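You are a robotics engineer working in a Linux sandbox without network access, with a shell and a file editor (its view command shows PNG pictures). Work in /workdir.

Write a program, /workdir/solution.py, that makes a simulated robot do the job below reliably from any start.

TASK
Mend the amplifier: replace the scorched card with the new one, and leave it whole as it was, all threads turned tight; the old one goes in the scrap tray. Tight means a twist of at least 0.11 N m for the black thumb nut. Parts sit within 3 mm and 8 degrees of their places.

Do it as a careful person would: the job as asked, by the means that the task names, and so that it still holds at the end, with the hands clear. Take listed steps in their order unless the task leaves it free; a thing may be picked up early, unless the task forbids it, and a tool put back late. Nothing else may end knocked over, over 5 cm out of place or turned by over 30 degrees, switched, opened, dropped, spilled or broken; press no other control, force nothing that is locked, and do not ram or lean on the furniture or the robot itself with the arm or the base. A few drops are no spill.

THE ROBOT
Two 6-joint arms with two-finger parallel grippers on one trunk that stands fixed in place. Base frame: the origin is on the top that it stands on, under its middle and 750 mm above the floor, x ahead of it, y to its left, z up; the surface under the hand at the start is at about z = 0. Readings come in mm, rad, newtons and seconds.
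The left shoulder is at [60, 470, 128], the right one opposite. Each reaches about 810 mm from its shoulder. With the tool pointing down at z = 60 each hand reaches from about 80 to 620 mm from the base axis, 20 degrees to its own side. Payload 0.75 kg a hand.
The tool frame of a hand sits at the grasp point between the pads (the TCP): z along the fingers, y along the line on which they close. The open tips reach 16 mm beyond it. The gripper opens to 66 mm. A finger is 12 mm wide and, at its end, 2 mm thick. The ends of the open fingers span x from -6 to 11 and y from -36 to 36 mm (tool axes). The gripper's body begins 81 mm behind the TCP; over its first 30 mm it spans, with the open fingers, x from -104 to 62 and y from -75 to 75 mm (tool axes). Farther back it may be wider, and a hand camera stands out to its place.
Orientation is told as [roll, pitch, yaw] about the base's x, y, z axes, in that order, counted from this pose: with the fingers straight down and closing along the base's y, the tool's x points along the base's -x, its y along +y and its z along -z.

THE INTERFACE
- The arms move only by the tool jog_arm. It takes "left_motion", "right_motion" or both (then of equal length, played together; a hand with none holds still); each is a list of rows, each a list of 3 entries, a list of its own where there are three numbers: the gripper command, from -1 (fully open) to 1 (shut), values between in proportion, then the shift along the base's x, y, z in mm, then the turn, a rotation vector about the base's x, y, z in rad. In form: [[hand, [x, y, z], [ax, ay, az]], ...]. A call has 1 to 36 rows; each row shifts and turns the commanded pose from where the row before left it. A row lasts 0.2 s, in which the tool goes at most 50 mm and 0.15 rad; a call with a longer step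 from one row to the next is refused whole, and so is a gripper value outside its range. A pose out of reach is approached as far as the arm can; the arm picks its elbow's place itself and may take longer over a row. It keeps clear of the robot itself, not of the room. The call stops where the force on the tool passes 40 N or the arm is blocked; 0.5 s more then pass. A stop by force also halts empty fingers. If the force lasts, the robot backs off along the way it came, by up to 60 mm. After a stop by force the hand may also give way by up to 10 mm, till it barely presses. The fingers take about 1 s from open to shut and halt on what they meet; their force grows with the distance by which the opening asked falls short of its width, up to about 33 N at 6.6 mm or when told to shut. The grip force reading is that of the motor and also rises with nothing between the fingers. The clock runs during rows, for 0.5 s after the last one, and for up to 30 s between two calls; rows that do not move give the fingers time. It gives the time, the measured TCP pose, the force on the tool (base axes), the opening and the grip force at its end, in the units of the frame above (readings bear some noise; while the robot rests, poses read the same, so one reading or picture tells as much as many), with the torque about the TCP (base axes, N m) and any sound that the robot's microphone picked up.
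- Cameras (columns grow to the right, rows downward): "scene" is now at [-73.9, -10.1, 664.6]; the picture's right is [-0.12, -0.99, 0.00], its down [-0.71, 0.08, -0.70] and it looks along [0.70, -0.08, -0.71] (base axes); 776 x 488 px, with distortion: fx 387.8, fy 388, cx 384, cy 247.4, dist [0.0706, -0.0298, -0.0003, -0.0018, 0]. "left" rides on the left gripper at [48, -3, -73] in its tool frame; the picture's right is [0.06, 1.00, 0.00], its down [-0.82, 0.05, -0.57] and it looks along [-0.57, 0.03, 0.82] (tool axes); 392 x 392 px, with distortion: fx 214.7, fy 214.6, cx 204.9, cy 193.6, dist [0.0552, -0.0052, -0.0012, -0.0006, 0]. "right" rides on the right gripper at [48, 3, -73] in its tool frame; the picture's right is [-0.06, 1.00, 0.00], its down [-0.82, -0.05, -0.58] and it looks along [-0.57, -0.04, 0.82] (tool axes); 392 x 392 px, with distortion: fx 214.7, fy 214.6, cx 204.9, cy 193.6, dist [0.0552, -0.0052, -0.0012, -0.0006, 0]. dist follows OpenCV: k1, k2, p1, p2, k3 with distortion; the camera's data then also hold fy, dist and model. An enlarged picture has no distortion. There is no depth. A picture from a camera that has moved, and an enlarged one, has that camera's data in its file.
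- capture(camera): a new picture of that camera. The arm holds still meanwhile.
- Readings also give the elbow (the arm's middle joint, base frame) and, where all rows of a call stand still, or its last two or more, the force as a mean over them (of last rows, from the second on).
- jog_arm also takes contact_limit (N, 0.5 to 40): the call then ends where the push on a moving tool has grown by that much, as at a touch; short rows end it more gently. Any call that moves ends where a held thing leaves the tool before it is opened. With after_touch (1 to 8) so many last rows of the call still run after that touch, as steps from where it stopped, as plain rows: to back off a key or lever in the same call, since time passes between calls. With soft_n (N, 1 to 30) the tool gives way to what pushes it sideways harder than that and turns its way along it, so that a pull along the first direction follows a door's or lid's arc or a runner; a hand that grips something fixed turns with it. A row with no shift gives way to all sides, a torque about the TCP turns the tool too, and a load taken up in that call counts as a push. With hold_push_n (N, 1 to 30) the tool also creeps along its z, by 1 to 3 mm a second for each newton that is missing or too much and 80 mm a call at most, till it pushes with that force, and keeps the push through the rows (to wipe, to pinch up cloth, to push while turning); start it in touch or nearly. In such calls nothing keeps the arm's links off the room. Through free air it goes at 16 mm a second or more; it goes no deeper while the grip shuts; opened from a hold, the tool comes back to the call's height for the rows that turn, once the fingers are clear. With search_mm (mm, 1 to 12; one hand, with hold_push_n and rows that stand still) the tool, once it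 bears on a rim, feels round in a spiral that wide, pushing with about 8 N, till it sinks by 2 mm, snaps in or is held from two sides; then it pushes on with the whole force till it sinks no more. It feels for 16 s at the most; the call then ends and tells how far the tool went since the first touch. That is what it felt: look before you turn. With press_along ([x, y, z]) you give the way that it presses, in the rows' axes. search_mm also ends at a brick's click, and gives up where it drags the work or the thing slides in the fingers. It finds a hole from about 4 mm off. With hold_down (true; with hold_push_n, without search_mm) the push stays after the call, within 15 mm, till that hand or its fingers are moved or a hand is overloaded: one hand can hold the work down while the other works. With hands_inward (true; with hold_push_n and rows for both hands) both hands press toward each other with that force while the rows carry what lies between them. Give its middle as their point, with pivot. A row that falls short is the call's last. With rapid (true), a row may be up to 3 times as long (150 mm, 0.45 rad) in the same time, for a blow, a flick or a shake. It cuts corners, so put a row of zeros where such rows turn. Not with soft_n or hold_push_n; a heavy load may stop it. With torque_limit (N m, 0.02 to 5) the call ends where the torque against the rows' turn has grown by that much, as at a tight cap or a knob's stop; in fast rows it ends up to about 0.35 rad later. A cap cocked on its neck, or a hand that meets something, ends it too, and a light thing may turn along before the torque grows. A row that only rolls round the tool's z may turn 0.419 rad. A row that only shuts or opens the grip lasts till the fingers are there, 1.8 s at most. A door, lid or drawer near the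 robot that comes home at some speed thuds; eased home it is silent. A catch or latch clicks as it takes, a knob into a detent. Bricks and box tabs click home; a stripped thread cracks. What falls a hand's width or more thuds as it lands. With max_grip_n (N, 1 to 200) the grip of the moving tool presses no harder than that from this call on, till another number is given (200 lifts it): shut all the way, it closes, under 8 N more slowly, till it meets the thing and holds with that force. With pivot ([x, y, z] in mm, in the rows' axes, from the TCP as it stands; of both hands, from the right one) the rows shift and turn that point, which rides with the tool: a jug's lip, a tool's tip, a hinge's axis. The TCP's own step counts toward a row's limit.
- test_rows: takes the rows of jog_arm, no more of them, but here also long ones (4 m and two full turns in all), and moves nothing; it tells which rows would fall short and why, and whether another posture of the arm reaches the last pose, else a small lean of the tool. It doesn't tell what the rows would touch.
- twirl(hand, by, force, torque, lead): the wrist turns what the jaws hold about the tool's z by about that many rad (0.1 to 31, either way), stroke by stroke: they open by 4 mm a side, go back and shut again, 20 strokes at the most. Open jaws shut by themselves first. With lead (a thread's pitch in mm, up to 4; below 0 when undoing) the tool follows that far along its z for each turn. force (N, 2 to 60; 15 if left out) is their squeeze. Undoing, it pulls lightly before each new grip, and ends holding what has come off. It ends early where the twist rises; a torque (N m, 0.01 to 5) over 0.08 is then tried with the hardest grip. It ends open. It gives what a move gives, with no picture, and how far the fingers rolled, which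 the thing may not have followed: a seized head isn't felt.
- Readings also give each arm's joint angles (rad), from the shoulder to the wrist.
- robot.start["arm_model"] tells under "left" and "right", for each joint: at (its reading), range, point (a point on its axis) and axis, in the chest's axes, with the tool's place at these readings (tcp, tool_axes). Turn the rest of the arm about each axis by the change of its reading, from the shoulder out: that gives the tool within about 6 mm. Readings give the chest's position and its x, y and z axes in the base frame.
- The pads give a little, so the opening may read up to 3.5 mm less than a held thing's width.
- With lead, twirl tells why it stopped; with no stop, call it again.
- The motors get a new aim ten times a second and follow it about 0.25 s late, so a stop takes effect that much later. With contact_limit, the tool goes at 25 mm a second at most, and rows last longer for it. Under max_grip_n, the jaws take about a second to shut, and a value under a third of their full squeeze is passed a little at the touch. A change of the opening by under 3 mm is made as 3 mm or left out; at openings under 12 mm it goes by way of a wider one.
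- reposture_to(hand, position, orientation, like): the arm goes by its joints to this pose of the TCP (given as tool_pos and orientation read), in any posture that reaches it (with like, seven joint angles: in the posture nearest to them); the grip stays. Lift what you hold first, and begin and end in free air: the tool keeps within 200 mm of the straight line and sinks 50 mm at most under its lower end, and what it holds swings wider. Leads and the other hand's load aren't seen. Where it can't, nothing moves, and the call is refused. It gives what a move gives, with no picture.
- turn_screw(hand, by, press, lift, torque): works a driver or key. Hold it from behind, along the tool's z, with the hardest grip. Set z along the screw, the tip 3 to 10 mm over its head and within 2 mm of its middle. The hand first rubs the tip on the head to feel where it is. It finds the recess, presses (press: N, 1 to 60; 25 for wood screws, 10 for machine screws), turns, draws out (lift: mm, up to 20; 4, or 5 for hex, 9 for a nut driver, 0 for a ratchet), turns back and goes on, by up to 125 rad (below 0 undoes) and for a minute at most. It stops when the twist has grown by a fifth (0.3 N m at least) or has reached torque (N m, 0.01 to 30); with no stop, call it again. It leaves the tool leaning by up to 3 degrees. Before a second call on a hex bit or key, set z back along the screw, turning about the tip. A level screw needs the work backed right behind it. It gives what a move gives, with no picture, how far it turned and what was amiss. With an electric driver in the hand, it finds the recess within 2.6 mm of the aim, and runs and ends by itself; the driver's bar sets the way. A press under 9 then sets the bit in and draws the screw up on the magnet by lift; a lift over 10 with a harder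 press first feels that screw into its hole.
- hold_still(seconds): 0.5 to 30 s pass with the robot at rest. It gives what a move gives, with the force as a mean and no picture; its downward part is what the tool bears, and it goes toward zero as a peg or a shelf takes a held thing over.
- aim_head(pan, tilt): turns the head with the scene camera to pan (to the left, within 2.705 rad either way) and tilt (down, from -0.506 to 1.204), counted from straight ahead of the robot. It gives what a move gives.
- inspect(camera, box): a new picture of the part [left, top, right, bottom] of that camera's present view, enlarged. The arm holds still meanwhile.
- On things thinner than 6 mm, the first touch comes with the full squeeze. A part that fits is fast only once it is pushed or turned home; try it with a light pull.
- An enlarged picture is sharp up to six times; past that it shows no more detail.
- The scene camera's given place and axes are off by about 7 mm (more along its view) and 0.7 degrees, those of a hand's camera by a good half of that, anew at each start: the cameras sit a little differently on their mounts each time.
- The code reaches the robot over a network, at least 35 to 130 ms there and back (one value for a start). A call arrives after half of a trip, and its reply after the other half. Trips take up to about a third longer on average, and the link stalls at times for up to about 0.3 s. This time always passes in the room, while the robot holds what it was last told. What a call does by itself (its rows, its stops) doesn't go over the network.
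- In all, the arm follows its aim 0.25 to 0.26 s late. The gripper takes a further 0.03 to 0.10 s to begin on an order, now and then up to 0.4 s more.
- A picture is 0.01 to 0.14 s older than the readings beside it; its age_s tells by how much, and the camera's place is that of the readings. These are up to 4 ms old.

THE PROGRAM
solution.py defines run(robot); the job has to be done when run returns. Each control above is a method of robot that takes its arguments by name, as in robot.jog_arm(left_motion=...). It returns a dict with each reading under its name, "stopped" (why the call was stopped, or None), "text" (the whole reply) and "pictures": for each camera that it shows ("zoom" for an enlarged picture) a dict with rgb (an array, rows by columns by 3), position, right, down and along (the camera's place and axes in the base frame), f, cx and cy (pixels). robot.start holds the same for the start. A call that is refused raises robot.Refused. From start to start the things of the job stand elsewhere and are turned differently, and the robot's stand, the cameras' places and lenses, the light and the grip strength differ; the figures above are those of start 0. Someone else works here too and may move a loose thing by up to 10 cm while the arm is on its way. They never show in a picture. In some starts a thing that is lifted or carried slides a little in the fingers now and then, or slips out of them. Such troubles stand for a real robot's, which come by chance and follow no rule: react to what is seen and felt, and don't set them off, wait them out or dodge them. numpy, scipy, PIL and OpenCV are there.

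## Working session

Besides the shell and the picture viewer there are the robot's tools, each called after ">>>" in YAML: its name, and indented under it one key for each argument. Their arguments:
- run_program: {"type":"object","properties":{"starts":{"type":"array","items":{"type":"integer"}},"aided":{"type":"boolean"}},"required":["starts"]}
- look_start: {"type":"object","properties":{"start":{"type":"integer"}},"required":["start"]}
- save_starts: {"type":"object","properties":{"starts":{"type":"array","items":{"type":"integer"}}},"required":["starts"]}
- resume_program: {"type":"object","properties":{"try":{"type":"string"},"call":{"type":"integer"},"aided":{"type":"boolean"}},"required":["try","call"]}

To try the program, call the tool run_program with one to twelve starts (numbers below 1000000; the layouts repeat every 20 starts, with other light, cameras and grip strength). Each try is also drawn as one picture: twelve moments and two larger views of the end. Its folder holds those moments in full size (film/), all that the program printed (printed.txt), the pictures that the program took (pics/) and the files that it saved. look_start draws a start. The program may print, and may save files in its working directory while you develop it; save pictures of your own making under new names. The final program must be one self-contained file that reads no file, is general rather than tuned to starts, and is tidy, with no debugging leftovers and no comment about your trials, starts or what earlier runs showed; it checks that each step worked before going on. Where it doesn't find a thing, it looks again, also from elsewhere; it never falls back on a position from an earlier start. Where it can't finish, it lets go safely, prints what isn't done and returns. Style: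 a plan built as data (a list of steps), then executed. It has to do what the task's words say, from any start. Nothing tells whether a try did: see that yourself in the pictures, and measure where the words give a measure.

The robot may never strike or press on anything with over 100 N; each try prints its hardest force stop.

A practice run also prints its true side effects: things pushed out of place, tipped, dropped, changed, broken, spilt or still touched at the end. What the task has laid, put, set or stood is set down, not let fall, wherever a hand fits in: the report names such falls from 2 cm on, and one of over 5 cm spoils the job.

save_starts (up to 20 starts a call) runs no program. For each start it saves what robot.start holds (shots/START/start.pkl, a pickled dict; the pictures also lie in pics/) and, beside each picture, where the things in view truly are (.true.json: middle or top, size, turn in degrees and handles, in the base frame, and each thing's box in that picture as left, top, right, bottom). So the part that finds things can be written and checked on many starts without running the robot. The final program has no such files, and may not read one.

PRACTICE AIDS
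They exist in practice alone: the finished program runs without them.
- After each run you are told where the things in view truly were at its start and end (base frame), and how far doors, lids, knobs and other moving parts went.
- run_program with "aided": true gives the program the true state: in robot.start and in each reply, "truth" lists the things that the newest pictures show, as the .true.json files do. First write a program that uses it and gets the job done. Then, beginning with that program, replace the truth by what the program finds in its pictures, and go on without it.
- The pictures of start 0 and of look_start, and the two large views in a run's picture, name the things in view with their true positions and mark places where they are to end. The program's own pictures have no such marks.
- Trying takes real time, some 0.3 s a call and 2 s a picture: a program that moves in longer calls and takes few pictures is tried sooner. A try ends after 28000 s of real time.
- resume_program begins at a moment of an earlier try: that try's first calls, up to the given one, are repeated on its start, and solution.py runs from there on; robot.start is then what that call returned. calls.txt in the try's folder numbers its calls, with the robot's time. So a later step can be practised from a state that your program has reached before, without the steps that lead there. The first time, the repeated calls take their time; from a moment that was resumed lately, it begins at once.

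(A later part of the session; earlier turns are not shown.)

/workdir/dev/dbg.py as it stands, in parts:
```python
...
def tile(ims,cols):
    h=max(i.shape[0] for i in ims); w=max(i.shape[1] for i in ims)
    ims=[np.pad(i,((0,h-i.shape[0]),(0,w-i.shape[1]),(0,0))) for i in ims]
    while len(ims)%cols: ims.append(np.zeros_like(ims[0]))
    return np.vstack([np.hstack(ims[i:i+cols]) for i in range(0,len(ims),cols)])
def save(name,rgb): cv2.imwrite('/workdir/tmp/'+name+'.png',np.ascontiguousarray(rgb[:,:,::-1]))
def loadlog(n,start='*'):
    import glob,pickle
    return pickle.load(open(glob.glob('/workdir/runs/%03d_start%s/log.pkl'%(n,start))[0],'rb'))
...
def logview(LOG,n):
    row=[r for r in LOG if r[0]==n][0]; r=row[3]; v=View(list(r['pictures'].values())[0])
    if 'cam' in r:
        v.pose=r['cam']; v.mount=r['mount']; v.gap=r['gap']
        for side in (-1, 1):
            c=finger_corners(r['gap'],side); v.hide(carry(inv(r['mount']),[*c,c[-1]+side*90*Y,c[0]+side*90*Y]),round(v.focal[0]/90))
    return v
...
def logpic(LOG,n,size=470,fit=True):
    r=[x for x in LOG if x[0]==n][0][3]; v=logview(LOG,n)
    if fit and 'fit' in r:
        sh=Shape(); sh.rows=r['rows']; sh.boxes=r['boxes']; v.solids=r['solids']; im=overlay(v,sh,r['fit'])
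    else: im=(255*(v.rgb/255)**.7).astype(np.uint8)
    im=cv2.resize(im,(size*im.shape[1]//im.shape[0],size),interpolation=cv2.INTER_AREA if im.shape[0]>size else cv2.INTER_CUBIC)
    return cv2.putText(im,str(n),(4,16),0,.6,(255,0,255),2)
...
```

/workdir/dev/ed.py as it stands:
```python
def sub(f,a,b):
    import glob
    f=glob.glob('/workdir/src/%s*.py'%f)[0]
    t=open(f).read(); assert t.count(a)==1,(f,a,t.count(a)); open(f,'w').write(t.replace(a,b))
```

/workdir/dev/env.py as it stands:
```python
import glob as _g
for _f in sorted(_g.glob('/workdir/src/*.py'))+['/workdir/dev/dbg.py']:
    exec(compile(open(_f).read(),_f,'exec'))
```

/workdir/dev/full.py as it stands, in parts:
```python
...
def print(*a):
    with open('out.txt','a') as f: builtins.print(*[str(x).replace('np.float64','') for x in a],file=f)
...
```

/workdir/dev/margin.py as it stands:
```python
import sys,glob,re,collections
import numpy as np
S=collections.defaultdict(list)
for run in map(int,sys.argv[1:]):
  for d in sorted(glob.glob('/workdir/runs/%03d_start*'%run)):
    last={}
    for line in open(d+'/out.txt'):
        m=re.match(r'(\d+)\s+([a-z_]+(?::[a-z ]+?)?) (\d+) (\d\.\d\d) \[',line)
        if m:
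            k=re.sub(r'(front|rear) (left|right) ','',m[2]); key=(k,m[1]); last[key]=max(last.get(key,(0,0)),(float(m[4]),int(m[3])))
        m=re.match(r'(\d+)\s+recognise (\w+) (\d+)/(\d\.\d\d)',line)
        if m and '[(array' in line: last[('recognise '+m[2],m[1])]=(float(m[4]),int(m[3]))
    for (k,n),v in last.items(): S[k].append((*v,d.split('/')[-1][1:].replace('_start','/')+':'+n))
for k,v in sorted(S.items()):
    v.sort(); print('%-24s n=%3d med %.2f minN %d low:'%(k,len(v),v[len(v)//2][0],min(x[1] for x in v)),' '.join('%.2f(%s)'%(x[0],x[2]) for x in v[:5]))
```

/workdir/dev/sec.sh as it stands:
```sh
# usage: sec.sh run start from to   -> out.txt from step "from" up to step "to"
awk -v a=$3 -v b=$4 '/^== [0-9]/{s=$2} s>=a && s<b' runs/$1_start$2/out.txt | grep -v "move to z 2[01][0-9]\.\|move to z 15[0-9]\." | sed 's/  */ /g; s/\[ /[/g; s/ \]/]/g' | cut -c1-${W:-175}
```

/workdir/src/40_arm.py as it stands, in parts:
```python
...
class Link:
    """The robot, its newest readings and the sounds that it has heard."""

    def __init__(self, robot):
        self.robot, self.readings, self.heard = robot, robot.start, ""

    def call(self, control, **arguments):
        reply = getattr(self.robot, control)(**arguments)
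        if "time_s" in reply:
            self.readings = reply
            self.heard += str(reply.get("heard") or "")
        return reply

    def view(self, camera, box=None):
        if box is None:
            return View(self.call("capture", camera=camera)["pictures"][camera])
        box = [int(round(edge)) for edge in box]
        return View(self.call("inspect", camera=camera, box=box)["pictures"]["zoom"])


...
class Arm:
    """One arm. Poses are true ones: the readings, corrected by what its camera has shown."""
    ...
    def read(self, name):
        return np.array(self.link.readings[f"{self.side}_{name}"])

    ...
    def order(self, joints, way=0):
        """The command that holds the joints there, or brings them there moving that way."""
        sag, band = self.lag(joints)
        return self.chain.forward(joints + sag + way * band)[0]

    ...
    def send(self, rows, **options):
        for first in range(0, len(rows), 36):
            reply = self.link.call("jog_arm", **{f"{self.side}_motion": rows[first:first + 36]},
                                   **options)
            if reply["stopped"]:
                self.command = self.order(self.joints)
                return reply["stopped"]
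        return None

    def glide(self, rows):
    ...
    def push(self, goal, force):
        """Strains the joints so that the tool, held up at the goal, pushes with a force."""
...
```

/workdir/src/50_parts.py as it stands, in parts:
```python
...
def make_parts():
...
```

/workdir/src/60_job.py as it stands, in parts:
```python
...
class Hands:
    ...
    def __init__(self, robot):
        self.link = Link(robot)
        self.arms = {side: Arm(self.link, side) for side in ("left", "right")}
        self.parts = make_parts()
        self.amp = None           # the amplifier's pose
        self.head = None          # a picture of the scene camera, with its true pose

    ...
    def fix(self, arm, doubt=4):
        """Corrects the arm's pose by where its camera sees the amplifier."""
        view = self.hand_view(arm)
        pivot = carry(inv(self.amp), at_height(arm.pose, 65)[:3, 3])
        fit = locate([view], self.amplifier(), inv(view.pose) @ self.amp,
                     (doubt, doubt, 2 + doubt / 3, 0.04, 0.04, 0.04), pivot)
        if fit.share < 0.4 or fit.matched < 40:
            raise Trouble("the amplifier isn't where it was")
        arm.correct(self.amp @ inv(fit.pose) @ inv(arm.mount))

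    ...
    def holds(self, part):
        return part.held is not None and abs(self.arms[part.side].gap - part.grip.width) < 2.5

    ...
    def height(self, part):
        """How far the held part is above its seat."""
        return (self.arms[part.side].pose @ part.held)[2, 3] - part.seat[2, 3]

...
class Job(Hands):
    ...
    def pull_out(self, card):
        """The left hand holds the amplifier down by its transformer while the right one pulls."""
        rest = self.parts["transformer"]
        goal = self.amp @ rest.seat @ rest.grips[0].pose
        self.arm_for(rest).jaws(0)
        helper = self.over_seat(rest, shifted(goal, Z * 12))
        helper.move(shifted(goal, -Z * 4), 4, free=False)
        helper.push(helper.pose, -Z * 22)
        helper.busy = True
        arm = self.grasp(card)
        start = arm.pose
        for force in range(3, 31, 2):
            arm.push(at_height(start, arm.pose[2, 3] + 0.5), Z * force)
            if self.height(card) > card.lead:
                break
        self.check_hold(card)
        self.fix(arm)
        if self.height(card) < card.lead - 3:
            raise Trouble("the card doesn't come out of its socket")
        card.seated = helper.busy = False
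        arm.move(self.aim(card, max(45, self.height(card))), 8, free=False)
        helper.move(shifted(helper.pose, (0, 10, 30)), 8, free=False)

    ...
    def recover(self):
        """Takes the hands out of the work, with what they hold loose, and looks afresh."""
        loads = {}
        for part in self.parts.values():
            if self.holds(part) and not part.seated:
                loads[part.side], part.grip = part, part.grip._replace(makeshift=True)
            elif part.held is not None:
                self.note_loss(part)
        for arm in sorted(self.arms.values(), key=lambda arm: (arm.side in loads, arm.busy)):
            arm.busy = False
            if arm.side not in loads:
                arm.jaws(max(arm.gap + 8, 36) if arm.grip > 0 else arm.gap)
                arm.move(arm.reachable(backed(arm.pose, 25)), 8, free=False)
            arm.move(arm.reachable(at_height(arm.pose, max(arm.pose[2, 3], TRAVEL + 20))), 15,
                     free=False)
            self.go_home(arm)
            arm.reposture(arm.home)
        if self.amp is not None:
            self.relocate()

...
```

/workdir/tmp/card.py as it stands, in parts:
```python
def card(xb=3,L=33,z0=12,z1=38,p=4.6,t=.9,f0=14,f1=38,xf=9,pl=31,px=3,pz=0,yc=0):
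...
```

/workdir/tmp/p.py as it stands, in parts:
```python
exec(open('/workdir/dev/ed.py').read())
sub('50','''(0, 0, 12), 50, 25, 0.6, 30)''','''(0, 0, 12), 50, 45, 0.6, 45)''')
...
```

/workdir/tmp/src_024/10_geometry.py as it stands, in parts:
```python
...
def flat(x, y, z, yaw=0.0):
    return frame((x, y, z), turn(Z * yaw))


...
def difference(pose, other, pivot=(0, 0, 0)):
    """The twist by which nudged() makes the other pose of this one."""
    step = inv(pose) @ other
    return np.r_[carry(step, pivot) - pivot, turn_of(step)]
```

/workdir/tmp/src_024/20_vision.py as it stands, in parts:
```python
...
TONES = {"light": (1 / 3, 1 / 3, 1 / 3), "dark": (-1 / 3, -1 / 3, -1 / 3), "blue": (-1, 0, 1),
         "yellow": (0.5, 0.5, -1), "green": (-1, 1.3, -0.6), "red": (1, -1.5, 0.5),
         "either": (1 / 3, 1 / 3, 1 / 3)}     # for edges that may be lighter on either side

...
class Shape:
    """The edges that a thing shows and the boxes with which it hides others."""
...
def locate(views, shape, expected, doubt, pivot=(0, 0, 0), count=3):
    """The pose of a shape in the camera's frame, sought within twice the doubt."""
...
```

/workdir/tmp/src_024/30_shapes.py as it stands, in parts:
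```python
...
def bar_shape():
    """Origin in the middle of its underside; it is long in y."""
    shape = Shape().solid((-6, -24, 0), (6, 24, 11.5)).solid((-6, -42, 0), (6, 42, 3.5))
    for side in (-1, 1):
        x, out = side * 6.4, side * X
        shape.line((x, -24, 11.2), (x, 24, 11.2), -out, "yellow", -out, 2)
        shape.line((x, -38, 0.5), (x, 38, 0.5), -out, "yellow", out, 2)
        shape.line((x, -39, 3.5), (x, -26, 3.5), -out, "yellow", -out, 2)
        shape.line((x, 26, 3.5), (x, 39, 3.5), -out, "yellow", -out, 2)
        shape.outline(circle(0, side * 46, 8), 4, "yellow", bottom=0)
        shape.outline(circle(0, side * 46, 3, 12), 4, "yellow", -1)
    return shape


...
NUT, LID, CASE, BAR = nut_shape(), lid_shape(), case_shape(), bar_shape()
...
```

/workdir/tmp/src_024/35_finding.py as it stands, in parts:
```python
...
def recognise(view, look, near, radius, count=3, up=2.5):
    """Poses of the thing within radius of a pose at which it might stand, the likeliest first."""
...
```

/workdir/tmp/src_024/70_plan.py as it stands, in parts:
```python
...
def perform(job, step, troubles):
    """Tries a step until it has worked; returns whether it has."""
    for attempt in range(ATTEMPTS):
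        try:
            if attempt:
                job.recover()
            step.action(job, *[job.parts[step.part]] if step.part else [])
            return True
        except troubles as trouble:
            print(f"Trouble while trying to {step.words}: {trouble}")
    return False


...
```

```bash
cd /workdir && grep -n -E "Trouble|thud|clatter" runs/0{19,2[0-5]}_*/out.txt | grep -v "025_start34\|025_start23" | sed 's/Trouble while trying to//' | cut -c1-170 | awk -F: '{k=$1 $3 $4; if(!(k in s)){s[k]=1; print}}' | head -70; ls runs | tr '\n' ' '
```

```text
runs/019_start0/out.txt:17: put the front left nut aside: the front left nut isn't seen where it should be
runs/019_start1/out.txt:169: put the lid on: the lid is nowhere to be seen
runs/019_start15/out.txt:35: undo the front right nut: stopped in row 3 (right hand): the held thing left the tool; the commanded pose is now the measured one
runs/019_start15/out.txt:46: undo the front right nut: stopped in row 14 (right hand): the held thing left the tool; the commanded pose is now the measured one
runs/019_start15/out.txt:57: undo the front right nut: stopped in row 7 (right hand): the held thing left the tool; the commanded pose is now the measured one
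runs/019_start15/out.txt:68: undo the front right nut: stopped in row 13 (right hand): the held thing left the tool; the commanded pose is now the measured one
runs/019_start16/out.txt:28: put the rear left nut aside: the rear left nut isn't seen where it should be
runs/019_start5/out.txt:38: put the front right nut aside: the front right nut isn't seen where it should be
runs/019_start9/out.txt:18: put the front left nut aside: the front left nut isn't seen where it should be
runs/023_start0/out.txt:98: plug in the new card: the lying card isn't seen where it should be
runs/023_start0/out.txt:118: plug in the new card: stopped in row 4 (left hand): the force on the tool passed its limit at 51 N (the readings are from after the stop); th
runs/023_start0/out.txt:140: plug in the new card: the lying card is nowhere to be seen
runs/023_start12/out.txt:195: tighten the front left nut: the front left nut stands too high
runs/023_start15/out.txt:103: plug in the new card: the new card isn't seen where it should be
runs/023_start16/out.txt:160: put the lid on: the lid is nowhere to be seen
runs/023_start2/out.txt:189: tighten the front left nut: the front left nut stands too high
runs/023_start3/out.txt:143: put the lid on: stopped in row 5 (left hand): the held thing left the tool; the commanded pose is now the measured one
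runs/023_start9/out.txt:142: put the lid on: the lid isn't seen where it should be
runs/023_start9/out.txt:166: put the lid on: the lid is nowhere to be seen
runs/024_start0/out.txt:119:217 SOUND thud
runs/024_start0/out.txt:120: plug in the new card: stopped in row 12 (left hand): the held thing left the tool; the commanded pose is now the measured one
runs/024_start0/out.txt:319: start the rear right nut: the rear right nut doesn't take the thread
runs/024_start1/out.txt:186: start the front left nut: the front left nut doesn't take the thread
runs/024_start1/out.txt:191: start the front left nut: stopped in row 7 (left hand): the held thing left the tool; the commanded pose is now the measured one
runs/024_start1/out.txt:205: start the front left nut: the front left nut isn't seen where it should be
runs/024_start1/out.txt:233: start the front left nut: the front left nut is nowhere to be seen
runs/024_start10/out.txt:162: start the front left nut: the front left nut isn't seen where it should be
runs/024_start14/out.txt:239: start the front right nut: stopped in row 4 (right hand): the held thing left the tool; the commanded pose is now the measured one
runs/024_start14/out.txt:273: start the front right nut: the front right nut doesn't take the thread
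runs/024_start14/out.txt:317: start the front right nut: the front right nut isn't seen where it should be
runs/024_start2/out.txt:39: undo the rear right nut: a place is out of reach
runs/024_start4/out.txt:282: start the rear right nut: the rear right nut doesn't take the thread
runs/024_start6/out.txt:57: put the lid aside: stopped in row 4 (left hand): the held thing left the tool; the commanded pose is now the measured one
runs/024_start6/out.txt:79: put the lid aside: the lid is nowhere to be seen
runs/024_start7/out.txt:270: start the rear right nut: the rear right nut isn't seen where it should be
runs/024_start8/out.txt:287: stand clear and look the amplifier over: the amplifier doesn't look whole
runs/024_start9/out.txt:227: start the front right nut: the front right nut isn't seen where it should be
runs/025_start25/out.txt:103: plug in the new card: the lying card isn't seen where it should be
runs/025_start38/out.txt:91: pull out the scorched card: the card doesn't come out of its socket
002_start5 003_start5 004_start5 005_start5 005_start6 005_start7 006_start5 007_start5 007_start6 008_start5 009_start5 010_start5 011_start5 012_start5 013_start0 013_start1 013_start15 013_start3 013_start5 013_start9 014_start5 015_start5 016_start17 016_start5 016_start6 016_start7 017_start17 017_start5 017_start6 017_start7 018_start0 018_start12 018_start15 018_start16 019_start0 019_start1 019_start15 019_start16 019_start5 019_start9 020_start15 021_start15 022_start15 023_start0 023_start12 023_start15 023_start16 023_start2 023_start3 023_start5 023_start9 024_start0 024_start1 024_start10 024_start11 024_start14 024_start15 024_start2 024_start4 024_start6 024_start7 024_start8 024_start9 025_start21 025_start22 025_start23 025_start25 025_start29 025_start32 025_start33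 025_start34 025_start36 025_start37 025_start38 025_start39 
```

```bash
cd /workdir && c(){ sed -n "$2p" runs/$1/out.txt | sed 's/  */ /g; s/\[ /[/g; s/ \]/]/g' | cut -c1-200; echo; }; c 024_start6 48,66; c 023_start3 134,156; c 024_start0 112,140; c 025_start25 96,118; grep -n "" runs/024_start6/calls.txt | sed -n 108,118p | cut -c1-200
```

```text
115 put_aside:rear right nut 37 0.76 [0.3 0.2 -0.5 -0. -0. 0.]
== 9 lift off the lid | call 115 t 325 real 1290
119 fix 193 0.94 [-2.4 -2.2 0.1 -0. -0.6 0.4]
121 fix 146 0.92 [-0.2 0.2 0.1 -0. -0. -0.2]
123 settle 1.4 l [325.7 24.5 86.9] q6 -1.00 gap 36.2 F [6. -9.8 1.1]
124 grip l [325.1 25.4 86.2] q6 -1.00 gap 13.4 F [-5.3 9.6 0.6] est [323.6 24.1 63.] true [336. 21. 76.] y-90 t0
125 move to z 105.2 l [324.5 25.6 101.7] q6 -1.00 gap 13.4 F [1. -1.8 -7.2] est [323. 24.4 78.5] true [336. 22. 91.] y-90 t0
== 10 put the lid aside | call 125 t 341 real 1336
127 STOPPED stopped in row 4 (left hand): the held thing left the tool; the comman
Trouble while trying to put the lid aside: stopped in row 4 (left hand): the held thing left the tool; the commanded pose is now the measured one
129 move to z 153.4 l [249.4 77.9 151.6] q6 -1.08 gap 36.0 F [-0.2 0.6 -4.6]
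130 move to z 151.6 l [249.6 77. 152.] q6 -1.08 gap 36.0 F [-0.9 -0.7 1.5]
134 move to z 217.9 r [231.1 -446.2 217.4] q6 0.12 gap 36.2 F [-2.4 -2.2 -4.4]
135 move to z 217.4 r [231.1 -444.6 217.6] q6 0.13 gap 36.2 F [-0.1 -2. -0.5]
137 relocate 61 0.09 [-57.9 1.1 -3.5 0.2 0.4 -3.9]
139 recognise blue 31/0.09 [] near [247.8 78.4 4.]
141 recognise blue 180/0.51 37/0.10 [(array([364.7, 40.9, 10.3]), -2)] near [345. 214. 4.]
142 recognise blue 125/0.41 36/0.10 [] near [514. 82.7 4.]
143 recognise blue 40/0.13 23/0.06 [] near [346.6 424. 4.]

== 17 put the lid on | call 250 t 518 real 1565
253 fix 361 0.68 [-6.1 -5.6 -2.3 -0.8 0.3 -1.8]
255 fix 286 0.65 [-0.3 0.2 0.4 0.2 0.2 0.2]
258 recognise blue 327/0.96 [(array([99.6, 193.4, -1.4]), -2)] near [103.3 191. -1.]
260 hold:lid 165 0.93 [2.9 -0.8 0.2 0. -0.3 1.1]
262 hold:lid 130 0.92 [0.2 -0. 0.2 -0.1 0. 0.1]
264 settle 1.4 l [105. 193.2 23.9] q6 -1.43 gap 36.0 F [1. 2.1 -1.]
265 grip l [104.7 193.4 24.2] q6 -1.43 gap 13.6 F [0.4 2. -0.5] est [102.7 192.5 -1.] true [102. 192. 13.] y-92 t0
266 STOPPED stopped in row 5 (left hand): the held thing left the tool; the comman
Trouble while trying to put the lid on: stopped in row 5 (left hand): the held thing left the tool; the commanded pose is now the measured one
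268 move to z 75.8 l [104. 193.1 75.2] q6 -1.44 gap 36.0 F [-0.6 -1.5 -6.2]
269 move to z 150.0 l [104. 194.2 149.4] q6 -1.45 gap 36.0 F [1.6 -0.6 -5.4]
273 move to z 210.2 r [229.4 -447.7 205.9] q6 0.18 gap 36.0 F [1.1 0.2 -3.5]
274 move to z 205.9 r [230.9 -446.4 204.7] q6 0.19 gap 36.0 F [2.9 -1.7 4.4]
276 relocate 523 0.74 [-1.3 -1.1 -0.2 -0.1 -0.5 -0.5]
278 fix 339 0.65 [0.6 0.8 -0.3 -0.1 -0.3 0.3]
280 fix 255 0.62 [0.2 0.3 0.2 0.1 0.3 0.2]
283 recognise blue 355/0.96 [(array([100.4, 193.5, -1.]), -1)] near [98.9 192.2 -1.2]
285 hold:lid 162 0.93 [2.5 -1. -0.1 -0. -0.2 1.3]
287 hold:lid 131 0.93 [0.4 -0.1 -0. -0. -0. -0.]
288 settle 1.7 l [105.3 191.3 24.8] q6 -1.43 gap 36.0 F [-0.6 -1.6 2.4]
289 grip l [105. 191.5 24.8] q6 -1.43 gap 13.6 F [-0.3 3.2 -0.8] est [103.3 192.4 -1.1] true [103. 191. 13.] y-91 t0
290 move to z 50.8 l [105.3 191.8 50.3] q6 -1.45 gap 13.6 F [0.3 0.5 -7.5] est [103.7 192.7 24.4] true [104. 191. 38.] y-91 t0

211 pick_up:lying card 93 0.38 [-0.9 0.3 -0.2 0.3 3.6 -0.2]
213 settle 2.0 l [287.5 225.6 33.9] q6 2.35 gap 51.8 F [2.8 -2.9 -3.9]
214 grip l [287.3 225.1 34.] q6 2.35 gap 30.8 F [0.2 -1.2 0.3] est [289.4 225.1 6.8] true [275. 220. 14.] y-94 t90
215 move to z 60.0 l [288.1 224.7 60.7] q6 2.35 gap 30.8 F [0. 1. -5.8] est [290.3 224.8 33.5] true [276. 220. 41.] y-94 t90
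216 gauge:lying card 147 0.78 [-0.6 0.3 -0.2 -0.1 0.6 -0.]
216 gauge:lying card 83 0.43 [0.7 -0.3 -0.4 -0.1 -0.9 -0.1]
217 STOPPED stopped in row 12 (left hand): the held thing left the tool; the comma
217 SOUND thud
Trouble while trying to plug in the new card: stopped in row 12 (left hand): the held thing left the tool; the commanded pose is now the measured one
219 move to z 185.1 l [247.9 146.5 183.9] q6 0.72 gap 36.0 F [-0.1 -0.8 -5.7]
220 move to z 183.9 l [248. 146.6 184.2] q6 0.72 gap 36.0 F [-1. 1.2 -0.1]
224 move to z 212.9 r [228.2 -452.8 211.5] q6 0.10 gap 43.8 F [-4. 0.1 -5.]
225 move to z 211.5 r [228.1 -452.9 211.6] q6 0.10 gap 43.8 F [0.3 -0.6 -0.8]
227 relocate 422 0.79 [-3.6 -0.4 -0.6 0.1 -0.8 0.3]
230 recognise striped 161/0.73 26/0.16 31/0.12 29/0.12 14/0.06 [(array([303.3, 152.9, 5.4]), 121)] near [247.2 130.7 4.]
232 recognise striped 190/0.80 190/0.80 49/0.17 33/0.12 31/0.13 [(array([299.7, 151.2, 5.9]), 121)] near [303.3 152.9 5.4]
234 pick_up:lying card 204 0.87 [-0.8 0.2 0.8 -0.1 -0.1 0.1]
234 pick_up:lying card 137 0.51 [-0.8 -0.2 0.8 0.1 0.6 0.1]
236 pick_up:lying card 185 0.84 [0.1 0. 0.1 0. 0.6 0.]
236 pick_up:lying card 122 0.50 [-1.6 -0. 0. -0. -0.1 0.]
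237 settle 0.3 l [301.5 147.9 35.1] q6 0.11 gap 52.0 F [0.4 -1.2 3.2]
238 grip l [301.3 148.7 35.] q6 0.11 gap 30.8 F [-0.8 2. 0.8] est [299.9 150.4 6.8] true [279. 149. 14.] y30 t90
239 move to z 61.0 l [300.2 150. 59.1] q6 0.11 gap 30.8 F [0.2 0.8 -6.4] est [298.6 151.9 30.9] true [278. 150. 38.] y30 t91
240 gauge:lying card 156 0.82 [0.1 -0.6 0.1 -0. 0.6 -0.3]
240 gauge:lying card 92 0.47 [-1.5 0.6 -0. 0. -1.2 -0.3]
242 gauge:lying card 151 0.79 [0. -0. 0.1 -0.1 0.4 0.]
242 gauge:lying card 104 0.53 [-0.1 0. -0.2 0.3 1.8 -0.1]
245 hand_over:new card 153 0.84 [1.3 0.5 10.2 0.5 -0.2 -0.3]
247 hand_over:new card 148 0.81 [-0.4 -0.2 0.1 -0.1 0.1 -0.1]

188 scrap:scrap tray 94 0.97 [-0.1 -0.3 -0.2 0.1 -0.2 0.1]
190 move to z 43.6 r [383.6 -244.6 51.2] q6 1.85 gap 16.9 F [-2.2 -3.1 13.3] est [384.3 -242.6 12.6] true [393. -250. 30.] y-91 t5
== 15 plug in the new card | call 194 t 446 real 1280
197 recognise striped 173/0.73 72/0.30 68/0.29 60/0.22 33/0.14 [(array([306.2, 248.4, 4.]), -81)] near [351.6 214.5 4.]
199 recognise striped 166/0.70 166/0.70 22/0.11 12/0.08 [(array([306.2, 246.3, 3.7]), -81)] near [306.2 248.4 4.]
201 pick_up:lying card 7 0.03 [5.1 0.8 -0.4 1. -1.3 0.2]
201 pick_up:lying card 15 0.06 [7.3 -2.4 1. 0.3 -1.4 1.]
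Trouble while trying to plug in the new card: the lying card isn't seen where it should be
203 move to z 83.4 l [304.1 246.4 86.5] q6 -2.52 gap 52.1 F [0.9 0.1 -5.4]
204 move to z 150.0 l [303.3 247.1 151.4] q6 -2.52 gap 52.1 F [0.4 -1.1 -6.1]
208 move to z 216.9 r [227.9 -449.5 217.5] q6 0.13 gap 43.9 F [-2. 0.8 -4.2]
209 move to z 217.5 r [227.9 -449.5 217.7] q6 0.13 gap 43.9 F [2.9 -0.4 0.7]
211 relocate 420 0.79 [-0.8 -0.3 0.1 -0. -0.5 -0.1]
211 relocate 420 0.79 [-0.6 0. 0.1 -0. -0.6 -0.]
214 recognise striped 129/0.63 49/0.22 23/0.09 19/0.08 10/0.07 [(array([347.7, 285. , 3.6]), -80)] near [306.2 246.3 3.7]
216 recognise striped 164/0.70 164/0.69 48/0.17 9/0.08 [(array([347.3, 285.1, 4.9]), -79)] near [347.7 285. 3.6]
218 pick_up:lying card 191 0.83 [-0.5 -1.6 -0.7 -0.1 -2.1 0.]
218 pick_up:lying card 120 0.45 [-0.9 1.6 -0.6 -0. 3.1 0.1]
220 pick_up:lying card 192 0.89 [-0.5 -0.4 0.6 0. 0.1 0.]
220 pick_up:lying card 115 0.47 [-1. 0.4 0.5 -0. 0.5 0.]
221 settle 0.3 l [343.5 287.5 32.7] q6 -2.36 gap 52.1 F [0.1 -1.1 3.9]
222 grip l [343.2 287.5 32.7] q6 -2.37 gap 30.8 F [-0.9 0. 0.7] est [345.2 285.1 4.8] true [355. 275. 14.] y-169 t90
223 move to z 58.7 l [344.2 287.5 59.5] q6 -2.37 gap 30.8 F [0.9 1.4 -6.1] est [346.3 285.2 31.6] true [356. 276. 41.] y-168 t90

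108:108 313.7 s jog_arm
109:109 315.1 s jog_arm
110:110 315.2 s capture
111:111 320.3 s jog_arm
112:112 322.3 s jog_arm
113:113 323.5 s jog_arm
114:114 324.9 s jog_arm
115:115 325.1 s inspect
116:116 329.3 s jog_arm
117:117 330.4 s jog_arm
118:118 333.4 s jog_arm
```

```bash
cd /workdir && cat > tmp/t_gold.py <<'EOF'
exec(open('/workdir/dev/env.py').read())
import glob,sys
TONES['g1']=(0.65,0.65,-0.85); TONES['g2']=(0.8,0.7,-0.7); TONES['g3']=(0.9,0.6,-1.0)
res={}
for d in sorted(glob.glob('/workdir/runs/02[45]_start*')):
    st,L=pickle.load(open(d+'/log.pkl','rb'))
    out=[]
    for n,c,kw,r,rd in L:
        if str(r.get('who','')).endswith(':bar'):
            v=logview(L,n); v.solids=r['solids']; row=[]
            for t in ('yellow','g1','g2','g3'):
                sh=Shape(); sh.rows=[(a,t) for a,b in BAR.rows]; sh.boxes=BAR.boxes
                f=locate([v],sh,r['expected'],r['doubt'],r['pivot']); row.append((f.share,*difference(r['fit'],f.pose,r['pivot'])[:3]))
            res.setdefault(r['who'],[]).append(row)
for k,a in res.items():
    a=np.array(a); print(k,len(a),'min',a[:,:,0].min(0),'mean',a[:,:,0].mean(0),'maxshift',abs(a[:,:,1:]).max(0).round(1).tolist())
st,L=loadlog(25,23)
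for n,c,kw,r,rd in L:
    if 228<=n<=260 and 'cam' in r:
        v=logview(L,n); row=[]
        for t in ('yellow','g1','g2','g3'):
            sh=Shape(); sh.rows=[(a,t) for a,b in BAR.rows]; sh.boxes=BAR.boxes
            look=make_parts()['bar'].look._replace(shape=sh)
            F=[]; g0=is_good
            def is_good(f,l): F.append(f.share); return g0(f,l)
            recognise(v,look,flat(280,-170,5),120); is_good=g0; row.append(round(F[0],2))
        print(n,row)
EOF
python3 tmp/t_gold.py; bash dev/sec.sh 025 23 16 17 | head -12
```

```text
put_aside:bar 22 min [0.7  0.84 0.84 0.83] mean [0.86 0.88 0.87 0.87] maxshift [[0.0, 0.0, 0.0], [0.0, 0.2, 0.1], [0.0, 0.2, 0.2], [0.0, 0.3, 0.1]]
pick_up:bar 40 min [0.8  0.83 0.82 0.83] mean [0.87 0.87 0.86 0.87] maxshift [[0.0, 0.0, 0.0], [0.0, 0.2, 0.1], [0.0, 0.2, 0.1], [0.0, 0.1, 0.1]]
gauge:bar 40 min [0.61 0.71 0.73 0.71] mean [0.8  0.8  0.79 0.8 ] maxshift [[0.0, 0.0, 0.0], [0.0, 0.4, 0.5], [0.0, 0.3, 0.5], [0.0, 0.4, 0.5]]
check_seat:bar 20 min [0.69 0.73 0.69 0.74] mean [0.8  0.77 0.73 0.78] maxshift [[0.0, 0.0, 0.0], [0.0, 0.3, 0.3], [0.0, 0.4, 0.4], [0.0, 0.3, 0.3]]
230 [np.float64(0.49), np.float64(0.65), np.float64(0.74), np.float64(0.64)]
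234 [np.float64(0.39), np.float64(0.65), np.float64(0.74), np.float64(0.62)]
240 [np.float64(0.46), np.float64(0.73), np.float64(0.82), np.float64(0.72)]
246 [np.float64(0.0), np.float64(0.0), np.float64(0.0), np.float64(0.0)]
248 [np.float64(0.0), np.float64(0.0), np.float64(0.0), np.float64(0.0)]
250 [np.float64(0.33), np.float64(0.35), np.float64(0.36), np.float64(0.35)]
252 [np.float64(0.67), np.float64(0.77), np.float64(0.74), np.float64(0.77)]
254 [np.float64(0.47), np.float64(0.77), np.float64(0.85), np.float64(0.75)]
256 [np.float64(0.26), np.float64(0.47), np.float64(0.57), np.float64(0.45)]
258 [np.float64(0.64), np.float64(0.37), np.float64(0.4), np.float64(0.38)]
260 [np.float64(0.0), np.float64(0.0), np.float64(0.0), np.float64(0.0)]
== 16 put the retainer bar on | call 227 t 511 real 1460
230 recognise yellow 59/0.45 53/0.40 53/0.40 6/0.14 0/0.00 [] near [285. -171.5 4.8]
232 recognise yellow 116/0.84 115/0.83 45/0.33 43/0.32 42/0.31 [(array([284.9, -174.3, 4.2]), 1)] near [364.6 -173.6 4.]
234 recognise yellow 53/0.40 52/0.40 50/0.39 9/0.17 0/0.00 [] near [284.9 -174.3 4.2]
236 recognise yellow 34/0.25 25/0.19 18/0.13 16/0.12 12/0.09 [] near [534.9 -44. 4.]
237 recognise yellow 33/0.24 8/0.06 0/0.00 0/0.00 0/0.00 [] near [364.1 -383.6 4.]
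238 recognise yellow 110/0.80 110/0.80 42/0.30 10/0.15 0/0.00 [(array([284. , -173.7, 5.5]), 1)] near [144.6 -153.1 4.]
240 recognise yellow 62/0.47 62/0.46 61/0.46 10/0.21 0/0.00 [] near [284. -173.7 5.5]
242 recognise yellow 40/0.29 39/0.29 22/0.17 22/0.17 13/0.10 [] near [365.3 116.4 4.]
243 recognise yellow 45/0.33 45/0.33 39/0.29 38/0.28 34/0.25 [] near [145.3 116.9 4.]
244 recognise yellow 38/0.28 34/0.25 27/0.20 19/0.14 16/0.12 [] near [534.3 -284. 4.]
246 recognise yellow 21/0.16 21/0.16 15/0.11 13/0.10 9/0.07 [] near [474.9 -33.8 4.]
```

```bash
cd /workdir && python3 dev/margin.py 25 | cut -c1-150; cat dev/ed.py; ls dev
```

```text
calibrate                n= 24 med 0.92 minN 85 low: 0.83(25/37:14) 0.84(25/32:14) 0.86(25/32:8) 0.88(25/21:14) 0.89(25/34:14)
check_seat:bar           n= 10 med 0.83 minN 93 low: 0.71(25/33:273) 0.71(25/25:285) 0.76(25/21:268) 0.81(25/22:272) 0.82(25/38:320)
check_seat:lid           n= 10 med 0.92 minN 135 low: 0.90(25/38:348) 0.91(25/33:305) 0.92(25/29:277) 0.92(25/36:287) 0.92(25/25:314)
check_seat:new card      n= 11 med 0.78 minN 133 low: 0.73(25/21:236) 0.75(25/23:227) 0.77(25/25:259) 0.77(25/38:295) 0.77(25/33:240)
check_seat:nut           n= 40 med 0.69 minN 27 low: 0.56(25/36:339) 0.59(25/29:333) 0.59(25/37:358) 0.61(25/21:523) 0.62(25/25:366)
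fix                      n=521 med 0.80 minN 101 low: 0.47(25/23:136) 0.54(25/23:138) 0.54(25/25:141) 0.59(25/34:241) 0.59(25/34:214)
gauge:bar                n= 20 med 0.83 minN 69 low: 0.65(25/33:258) 0.67(25/25:277) 0.75(25/21:252) 0.79(25/21:247) 0.81(25/32:253)
gauge:lid                n= 20 med 0.92 minN 100 low: 0.91(25/22:291) 0.92(25/32:283) 0.92(25/32:285) 0.92(25/33:289) 0.92(25/36:279)
gauge:lying card         n= 22 med 0.86 minN 142 low: 0.74(25/39:214) 0.75(25/38:258) 0.76(25/38:256) 0.78(25/36:200) 0.79(25/39:212)
gauge:new card           n= 22 med 0.75 minN 101 low: 0.64(25/25:237) 0.66(25/21:218) 0.70(25/33:218) 0.71(25/37:219) 0.71(25/38:269)
gauge:nut                n= 85 med 0.77 minN 21 low: 0.62(25/25:499) 0.63(25/21:481) 0.65(25/33:484) 0.65(25/21:419) 0.66(25/36:452)
hand_over:new card       n= 22 med 0.84 minN 142 low: 0.78(25/25:231) 0.80(25/38:261) 0.81(25/25:229) 0.81(25/36:205) 0.81(25/29:206)
pick_up:bar              n= 20 med 0.88 minN 106 low: 0.80(25/33:245) 0.81(25/25:264) 0.82(25/33:247) 0.83(25/21:241) 0.84(25/21:243)
pick_up:lid              n= 20 med 0.93 minN 123 low: 0.92(25/32:277) 0.92(25/36:273) 0.92(25/33:285) 0.92(25/22:284) 0.92(25/33:283)
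pick_up:lying card       n= 23 med 0.83 minN 15 low: 0.06(25/25:201) 0.75(25/32:196) 0.76(25/32:198) 0.76(25/36:192) 0.78(25/39:205)
pick_up:nut              n= 80 med 0.76 minN 34 low: 0.70(25/33:312) 0.71(25/21:411) 0.71(25/33:310) 0.71(25/36:397) 0.71(25/36:399)
put_aside:bar            n= 12 med 0.87 minN 92 low: 0.70(25/23:147) 0.82(25/21:149) 0.83(25/25:152) 0.84(25/33:152) 0.85(25/34:145)
put_aside:lid            n= 12 med 0.94 minN 140 low: 0.92(25/32:130) 0.93(25/25:137) 0.93(25/33:136) 0.93(25/21:132) 0.93(25/37:129)
put_aside:nut            n= 48 med 0.76 minN 35 low: 0.72(25/22:70) 0.72(25/33:41) 0.72(25/36:90) 0.73(25/21:65) 0.73(25/29:88)
recognise blue           n= 22 med 0.92 minN 305 low: 0.88(25/37:5) 0.88(25/34:5) 0.88(25/21:5) 0.88(25/25:5) 0.88(25/32:5)
recognise dark           n= 40 med 0.87 minN 30 low: 0.63(25/29:336) 0.67(25/33:360) 0.67(25/36:342) 0.67(25/38:405) 0.71(25/37:361)
recognise red            n= 22 med 0.92 minN 82 low: 0.73(25/25:184) 0.73(25/38:231) 0.74(25/29:176) 0.75(25/37:182) 0.76(25/32:179)
recognise striped        n= 24 med 0.74 minN 129 low: 0.63(25/25:214) 0.65(25/33:196) 0.66(25/22:188) 0.68(25/39:201) 0.70(25/25:216)
recognise yellow         n= 25 med 0.80 minN 74 low: 0.56(25/33:243) 0.57(25/25:262) 0.67(25/23:252) 0.69(25/23:432) 0.72(25/23:297)
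relocate                 n= 22 med 0.80 minN 420 low: 0.78(25/36:495) 0.78(25/23:317) 0.78(25/23:362) 0.78(25/23:407) 0.78(25/23:452)
scrap:scrap tray         n= 11 med 0.97 minN 85 low: 0.95(25/38:235) 0.97(25/21:185) 0.97(25/37:186) 0.97(25/22:179) 0.97(25/32:183)
def sub(f,a,b):
    import glob
    f=glob.glob('/workdir/src/%s*.py'%f)[0]
    t=open(f).read(); assert t.count(a)==1,(f,a,t.count(a)); open(f,'w').write(t.replace(a,b))
an.py
arm0.py
base.py
dbg.py
dev.py
drift.py
e1.py
e10.py
e11.py
e12.py
e13.py
e2.py
e3.py
e4.py
e5.py
e6.py
e7.py
e8.py
e9.py
ed.py
env.py
fit0.py
full.py
kin.py
margin.py
mk.py
mont.py
proto.py
r1.py
sec.sh
slide.py
thr.py
thr2.py
x1.py
```

```bash
cd /workdir && cat > tmp/t1.py <<'EOF'
exec(open('/workdir/dev/env.py').read())
st,L=loadlog(25,23); st,M=loadlog(25,25); st,N=loadlog(25,36)
save('a',tile([logpic(L,136),logpic(L,138),logpic(M,141),logpic(N,339)],4))
EOF
python3 tmp/t1.py
```

```text
(no output)
```

View /workdir/tmp/a.png

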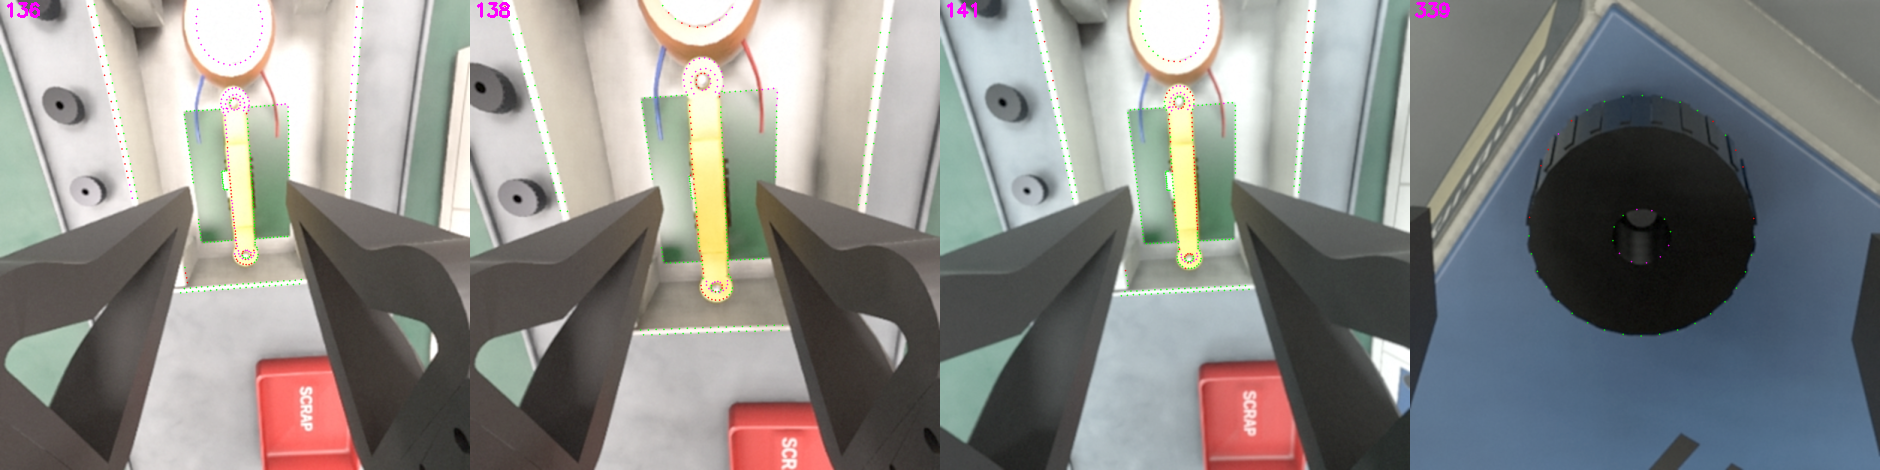

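```bash
cd /workdir && cat > tmp/t1.py <<'EOF'
exec(open('/workdir/dev/env.py').read())
st,L=loadlog(25,34); st,M=loadlog(25,25)
def crop(L,n,x0,y0,x1,y1):
    v=logview(L,n); im=(255*(v.rgb/255)**.8).astype(np.uint8)[y0:y1,x0:x1]; return cv2.resize(im,(470*(x1-x0)//(y1-y0),470),interpolation=cv2.INTER_CUBIC)
save('a',tile([crop(L,193,110,40,290,220),crop(L,195,100,40,320,260),logpic(M,218,fit=False),logpic(M,229,fit=False)],4))
for n,c,kw,r,rd in L:
    if n in(193,):print([t for t in r.get('truth',[]) if 'card' in t['name']])
EOF
python3 tmp/t1.py
```

```text
[{'name': 'new card', 'centre': [310.0, 304.0, 14.0], 'size': [66.0, 18.0, 38.0], 'yaw': 46.0, 'tilt': 90, 'foot_top_z': [5.0, 23.0]}, {'name': 'scorched card', 'centre': [323.0, 51.0, 23.0], 'size': [66.0, 18.0, 38.0], 'yaw': -90.0, 'tilt': 96, 'foot_top_z': [12.0, 34.0]}]
```

View /workdir/tmp/a.png

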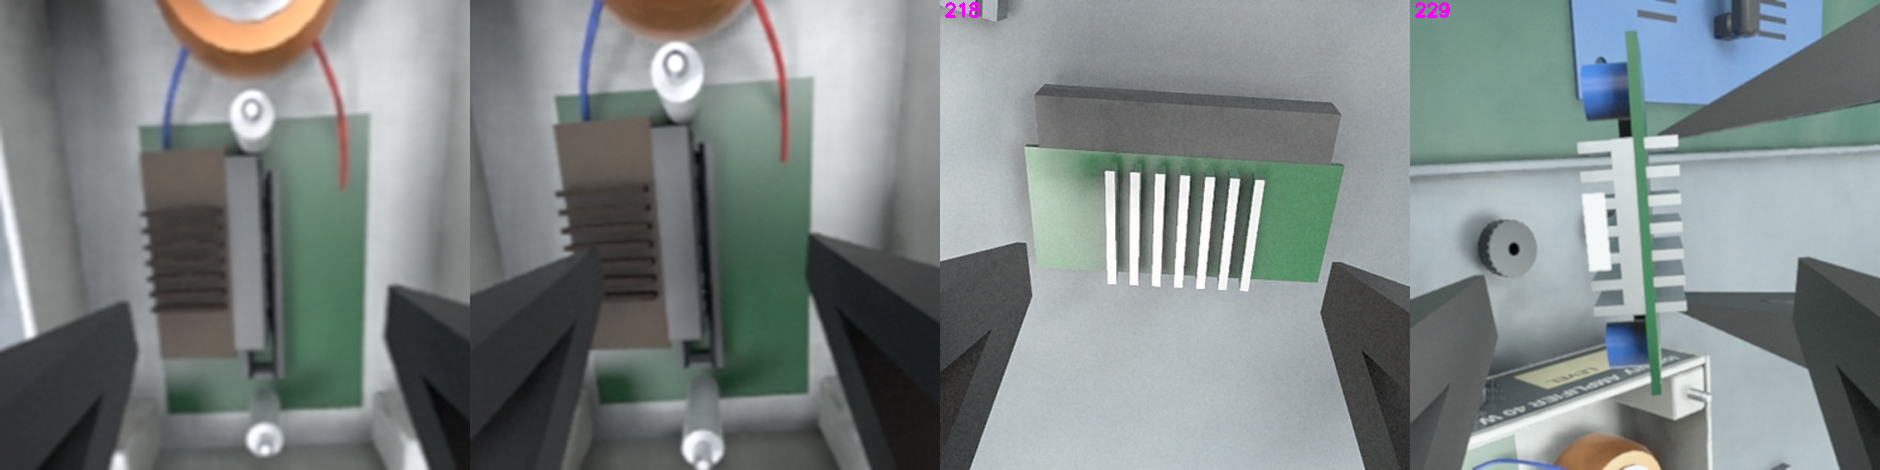

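```bash
cd /workdir && rm -rf tmp/src_025 && cp -r src tmp/src_025 && cat > tmp/p1.py <<'EOF'
exec(open('/workdir/dev/ed.py').read())
# tones
sub('20','''         "yellow": (0.5, 0.5, -1), "green": (-1, 1.3, -0.6), "red": (1, -1.5, 0.5),
''','''         "yellow": (0.5, 0.5, -1), "gold": (0.72, 0.68, -0.78), "green": (-1, 1.3, -0.6),
         "red": (1, -1.5, 0.5), "brown": (0.4, -1, 0.1),
''')
t=open('/workdir/src/30_shapes.py').read().replace('"yellow"','"gold"'); open('/workdir/src/30_shapes.py','w').write(t)
# stops
sub('40','''        self.robot, self.readings, self.heard = robot, robot.start, ""
''','''        self.robot, self.readings, self.heard = robot, robot.start, ""
        self.arms = {side: Arm(self, side) for side in ("left", "right")}
''')
sub('40','''"""The robot, its newest readings and the sounds that it has heard."""''','''"""The robot, its arms, its newest readings and the sounds that it has heard."""''')
sub('60','''        self.arms = {side: Arm(self.link, side) for side in ("left", "right")}
''','''        self.arms = self.link.arms
''')
sub('40','''            if reply["stopped"]:
                self.command = self.order(self.joints)
''','''            if reply["stopped"]:
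                for arm in self.link.arms.values():
                    if arm is self or "force" in reply["stopped"]:
                        arm.command = arm.order(arm.joints)
''')
sub('60','''        rest = self.parts["transformer"]
        goal =''','''        if not card.seated:
            return
        rest = self.parts["transformer"]
        goal =''')
sub('60','''        for force in range(3, 31, 2):
            arm.push(at_height''','''        for force in (*range(3, 25, 2), *range(25, 38)):
            arm.push(at_height''')
sub('60','''            if self.holds(part) and not part.seated:
                loads''','''            if part.seated and part.held is not None and self.height(part) > part.lead:
                part.seated = False
            if self.holds(part) and not part.seated:
                loads''')
sub('60','fit.share < 0.4 or fit.matched < 40','fit.share < 0.35 or fit.matched < 40')
EOF
python3 tmp/p1.py; grep -o "stopped in row[^']*" -h runs/025_start34/printed.txt runs/025_start34/out.txt | sort | uniq -c | head -3; python3 - <<'EOF'
exec(open('/workdir/dev/env.py').read())
st,L=loadlog(25,34)
print({r['stopped'] for n,c,kw,r,rd in L if r.get('stopped')})
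st,L=loadlog(25,36)
print({r['stopped'][17:] for n,c,kw,r,rd in L if r.get('stopped')})
EOF
cat dev/x1.py | head -30
```

```text
      1 stopped in row 2 (right hand): the force on the tool passed its limit 
      1 stopped in row 2 (right hand): the force on the tool passed its limit at 40 N (the readings are from after the stop); the commanded pose is now the measured one
{'stopped in row 2 (right hand): the force on the tool passed its limit at 40 N (the readings are from after the stop); the commanded pose is now the measured one'}
{'(right hand): the torque grew by the amount asked; the commanded pose is now the measured one', '(left hand): the torque grew by the amount asked; the commanded pose is now the measured one', ' (right hand): the torque grew by the amount asked; the commanded pose is now the measured one', ' (left hand): the torque grew by the amount asked; the commanded pose is now the measured one'}
ATTEMPTS=2
def _t1(job):
    p=job.parts['lying card']; job.hand_over(job.parts['new card'])
def _t2(job):
    job.scrap(job.parts['new card'])
DEVPLAN=[PLAN[0],Step('handover',_t1),Step('scrap',_t2),Step('clear',Job.stand_clear)]
```

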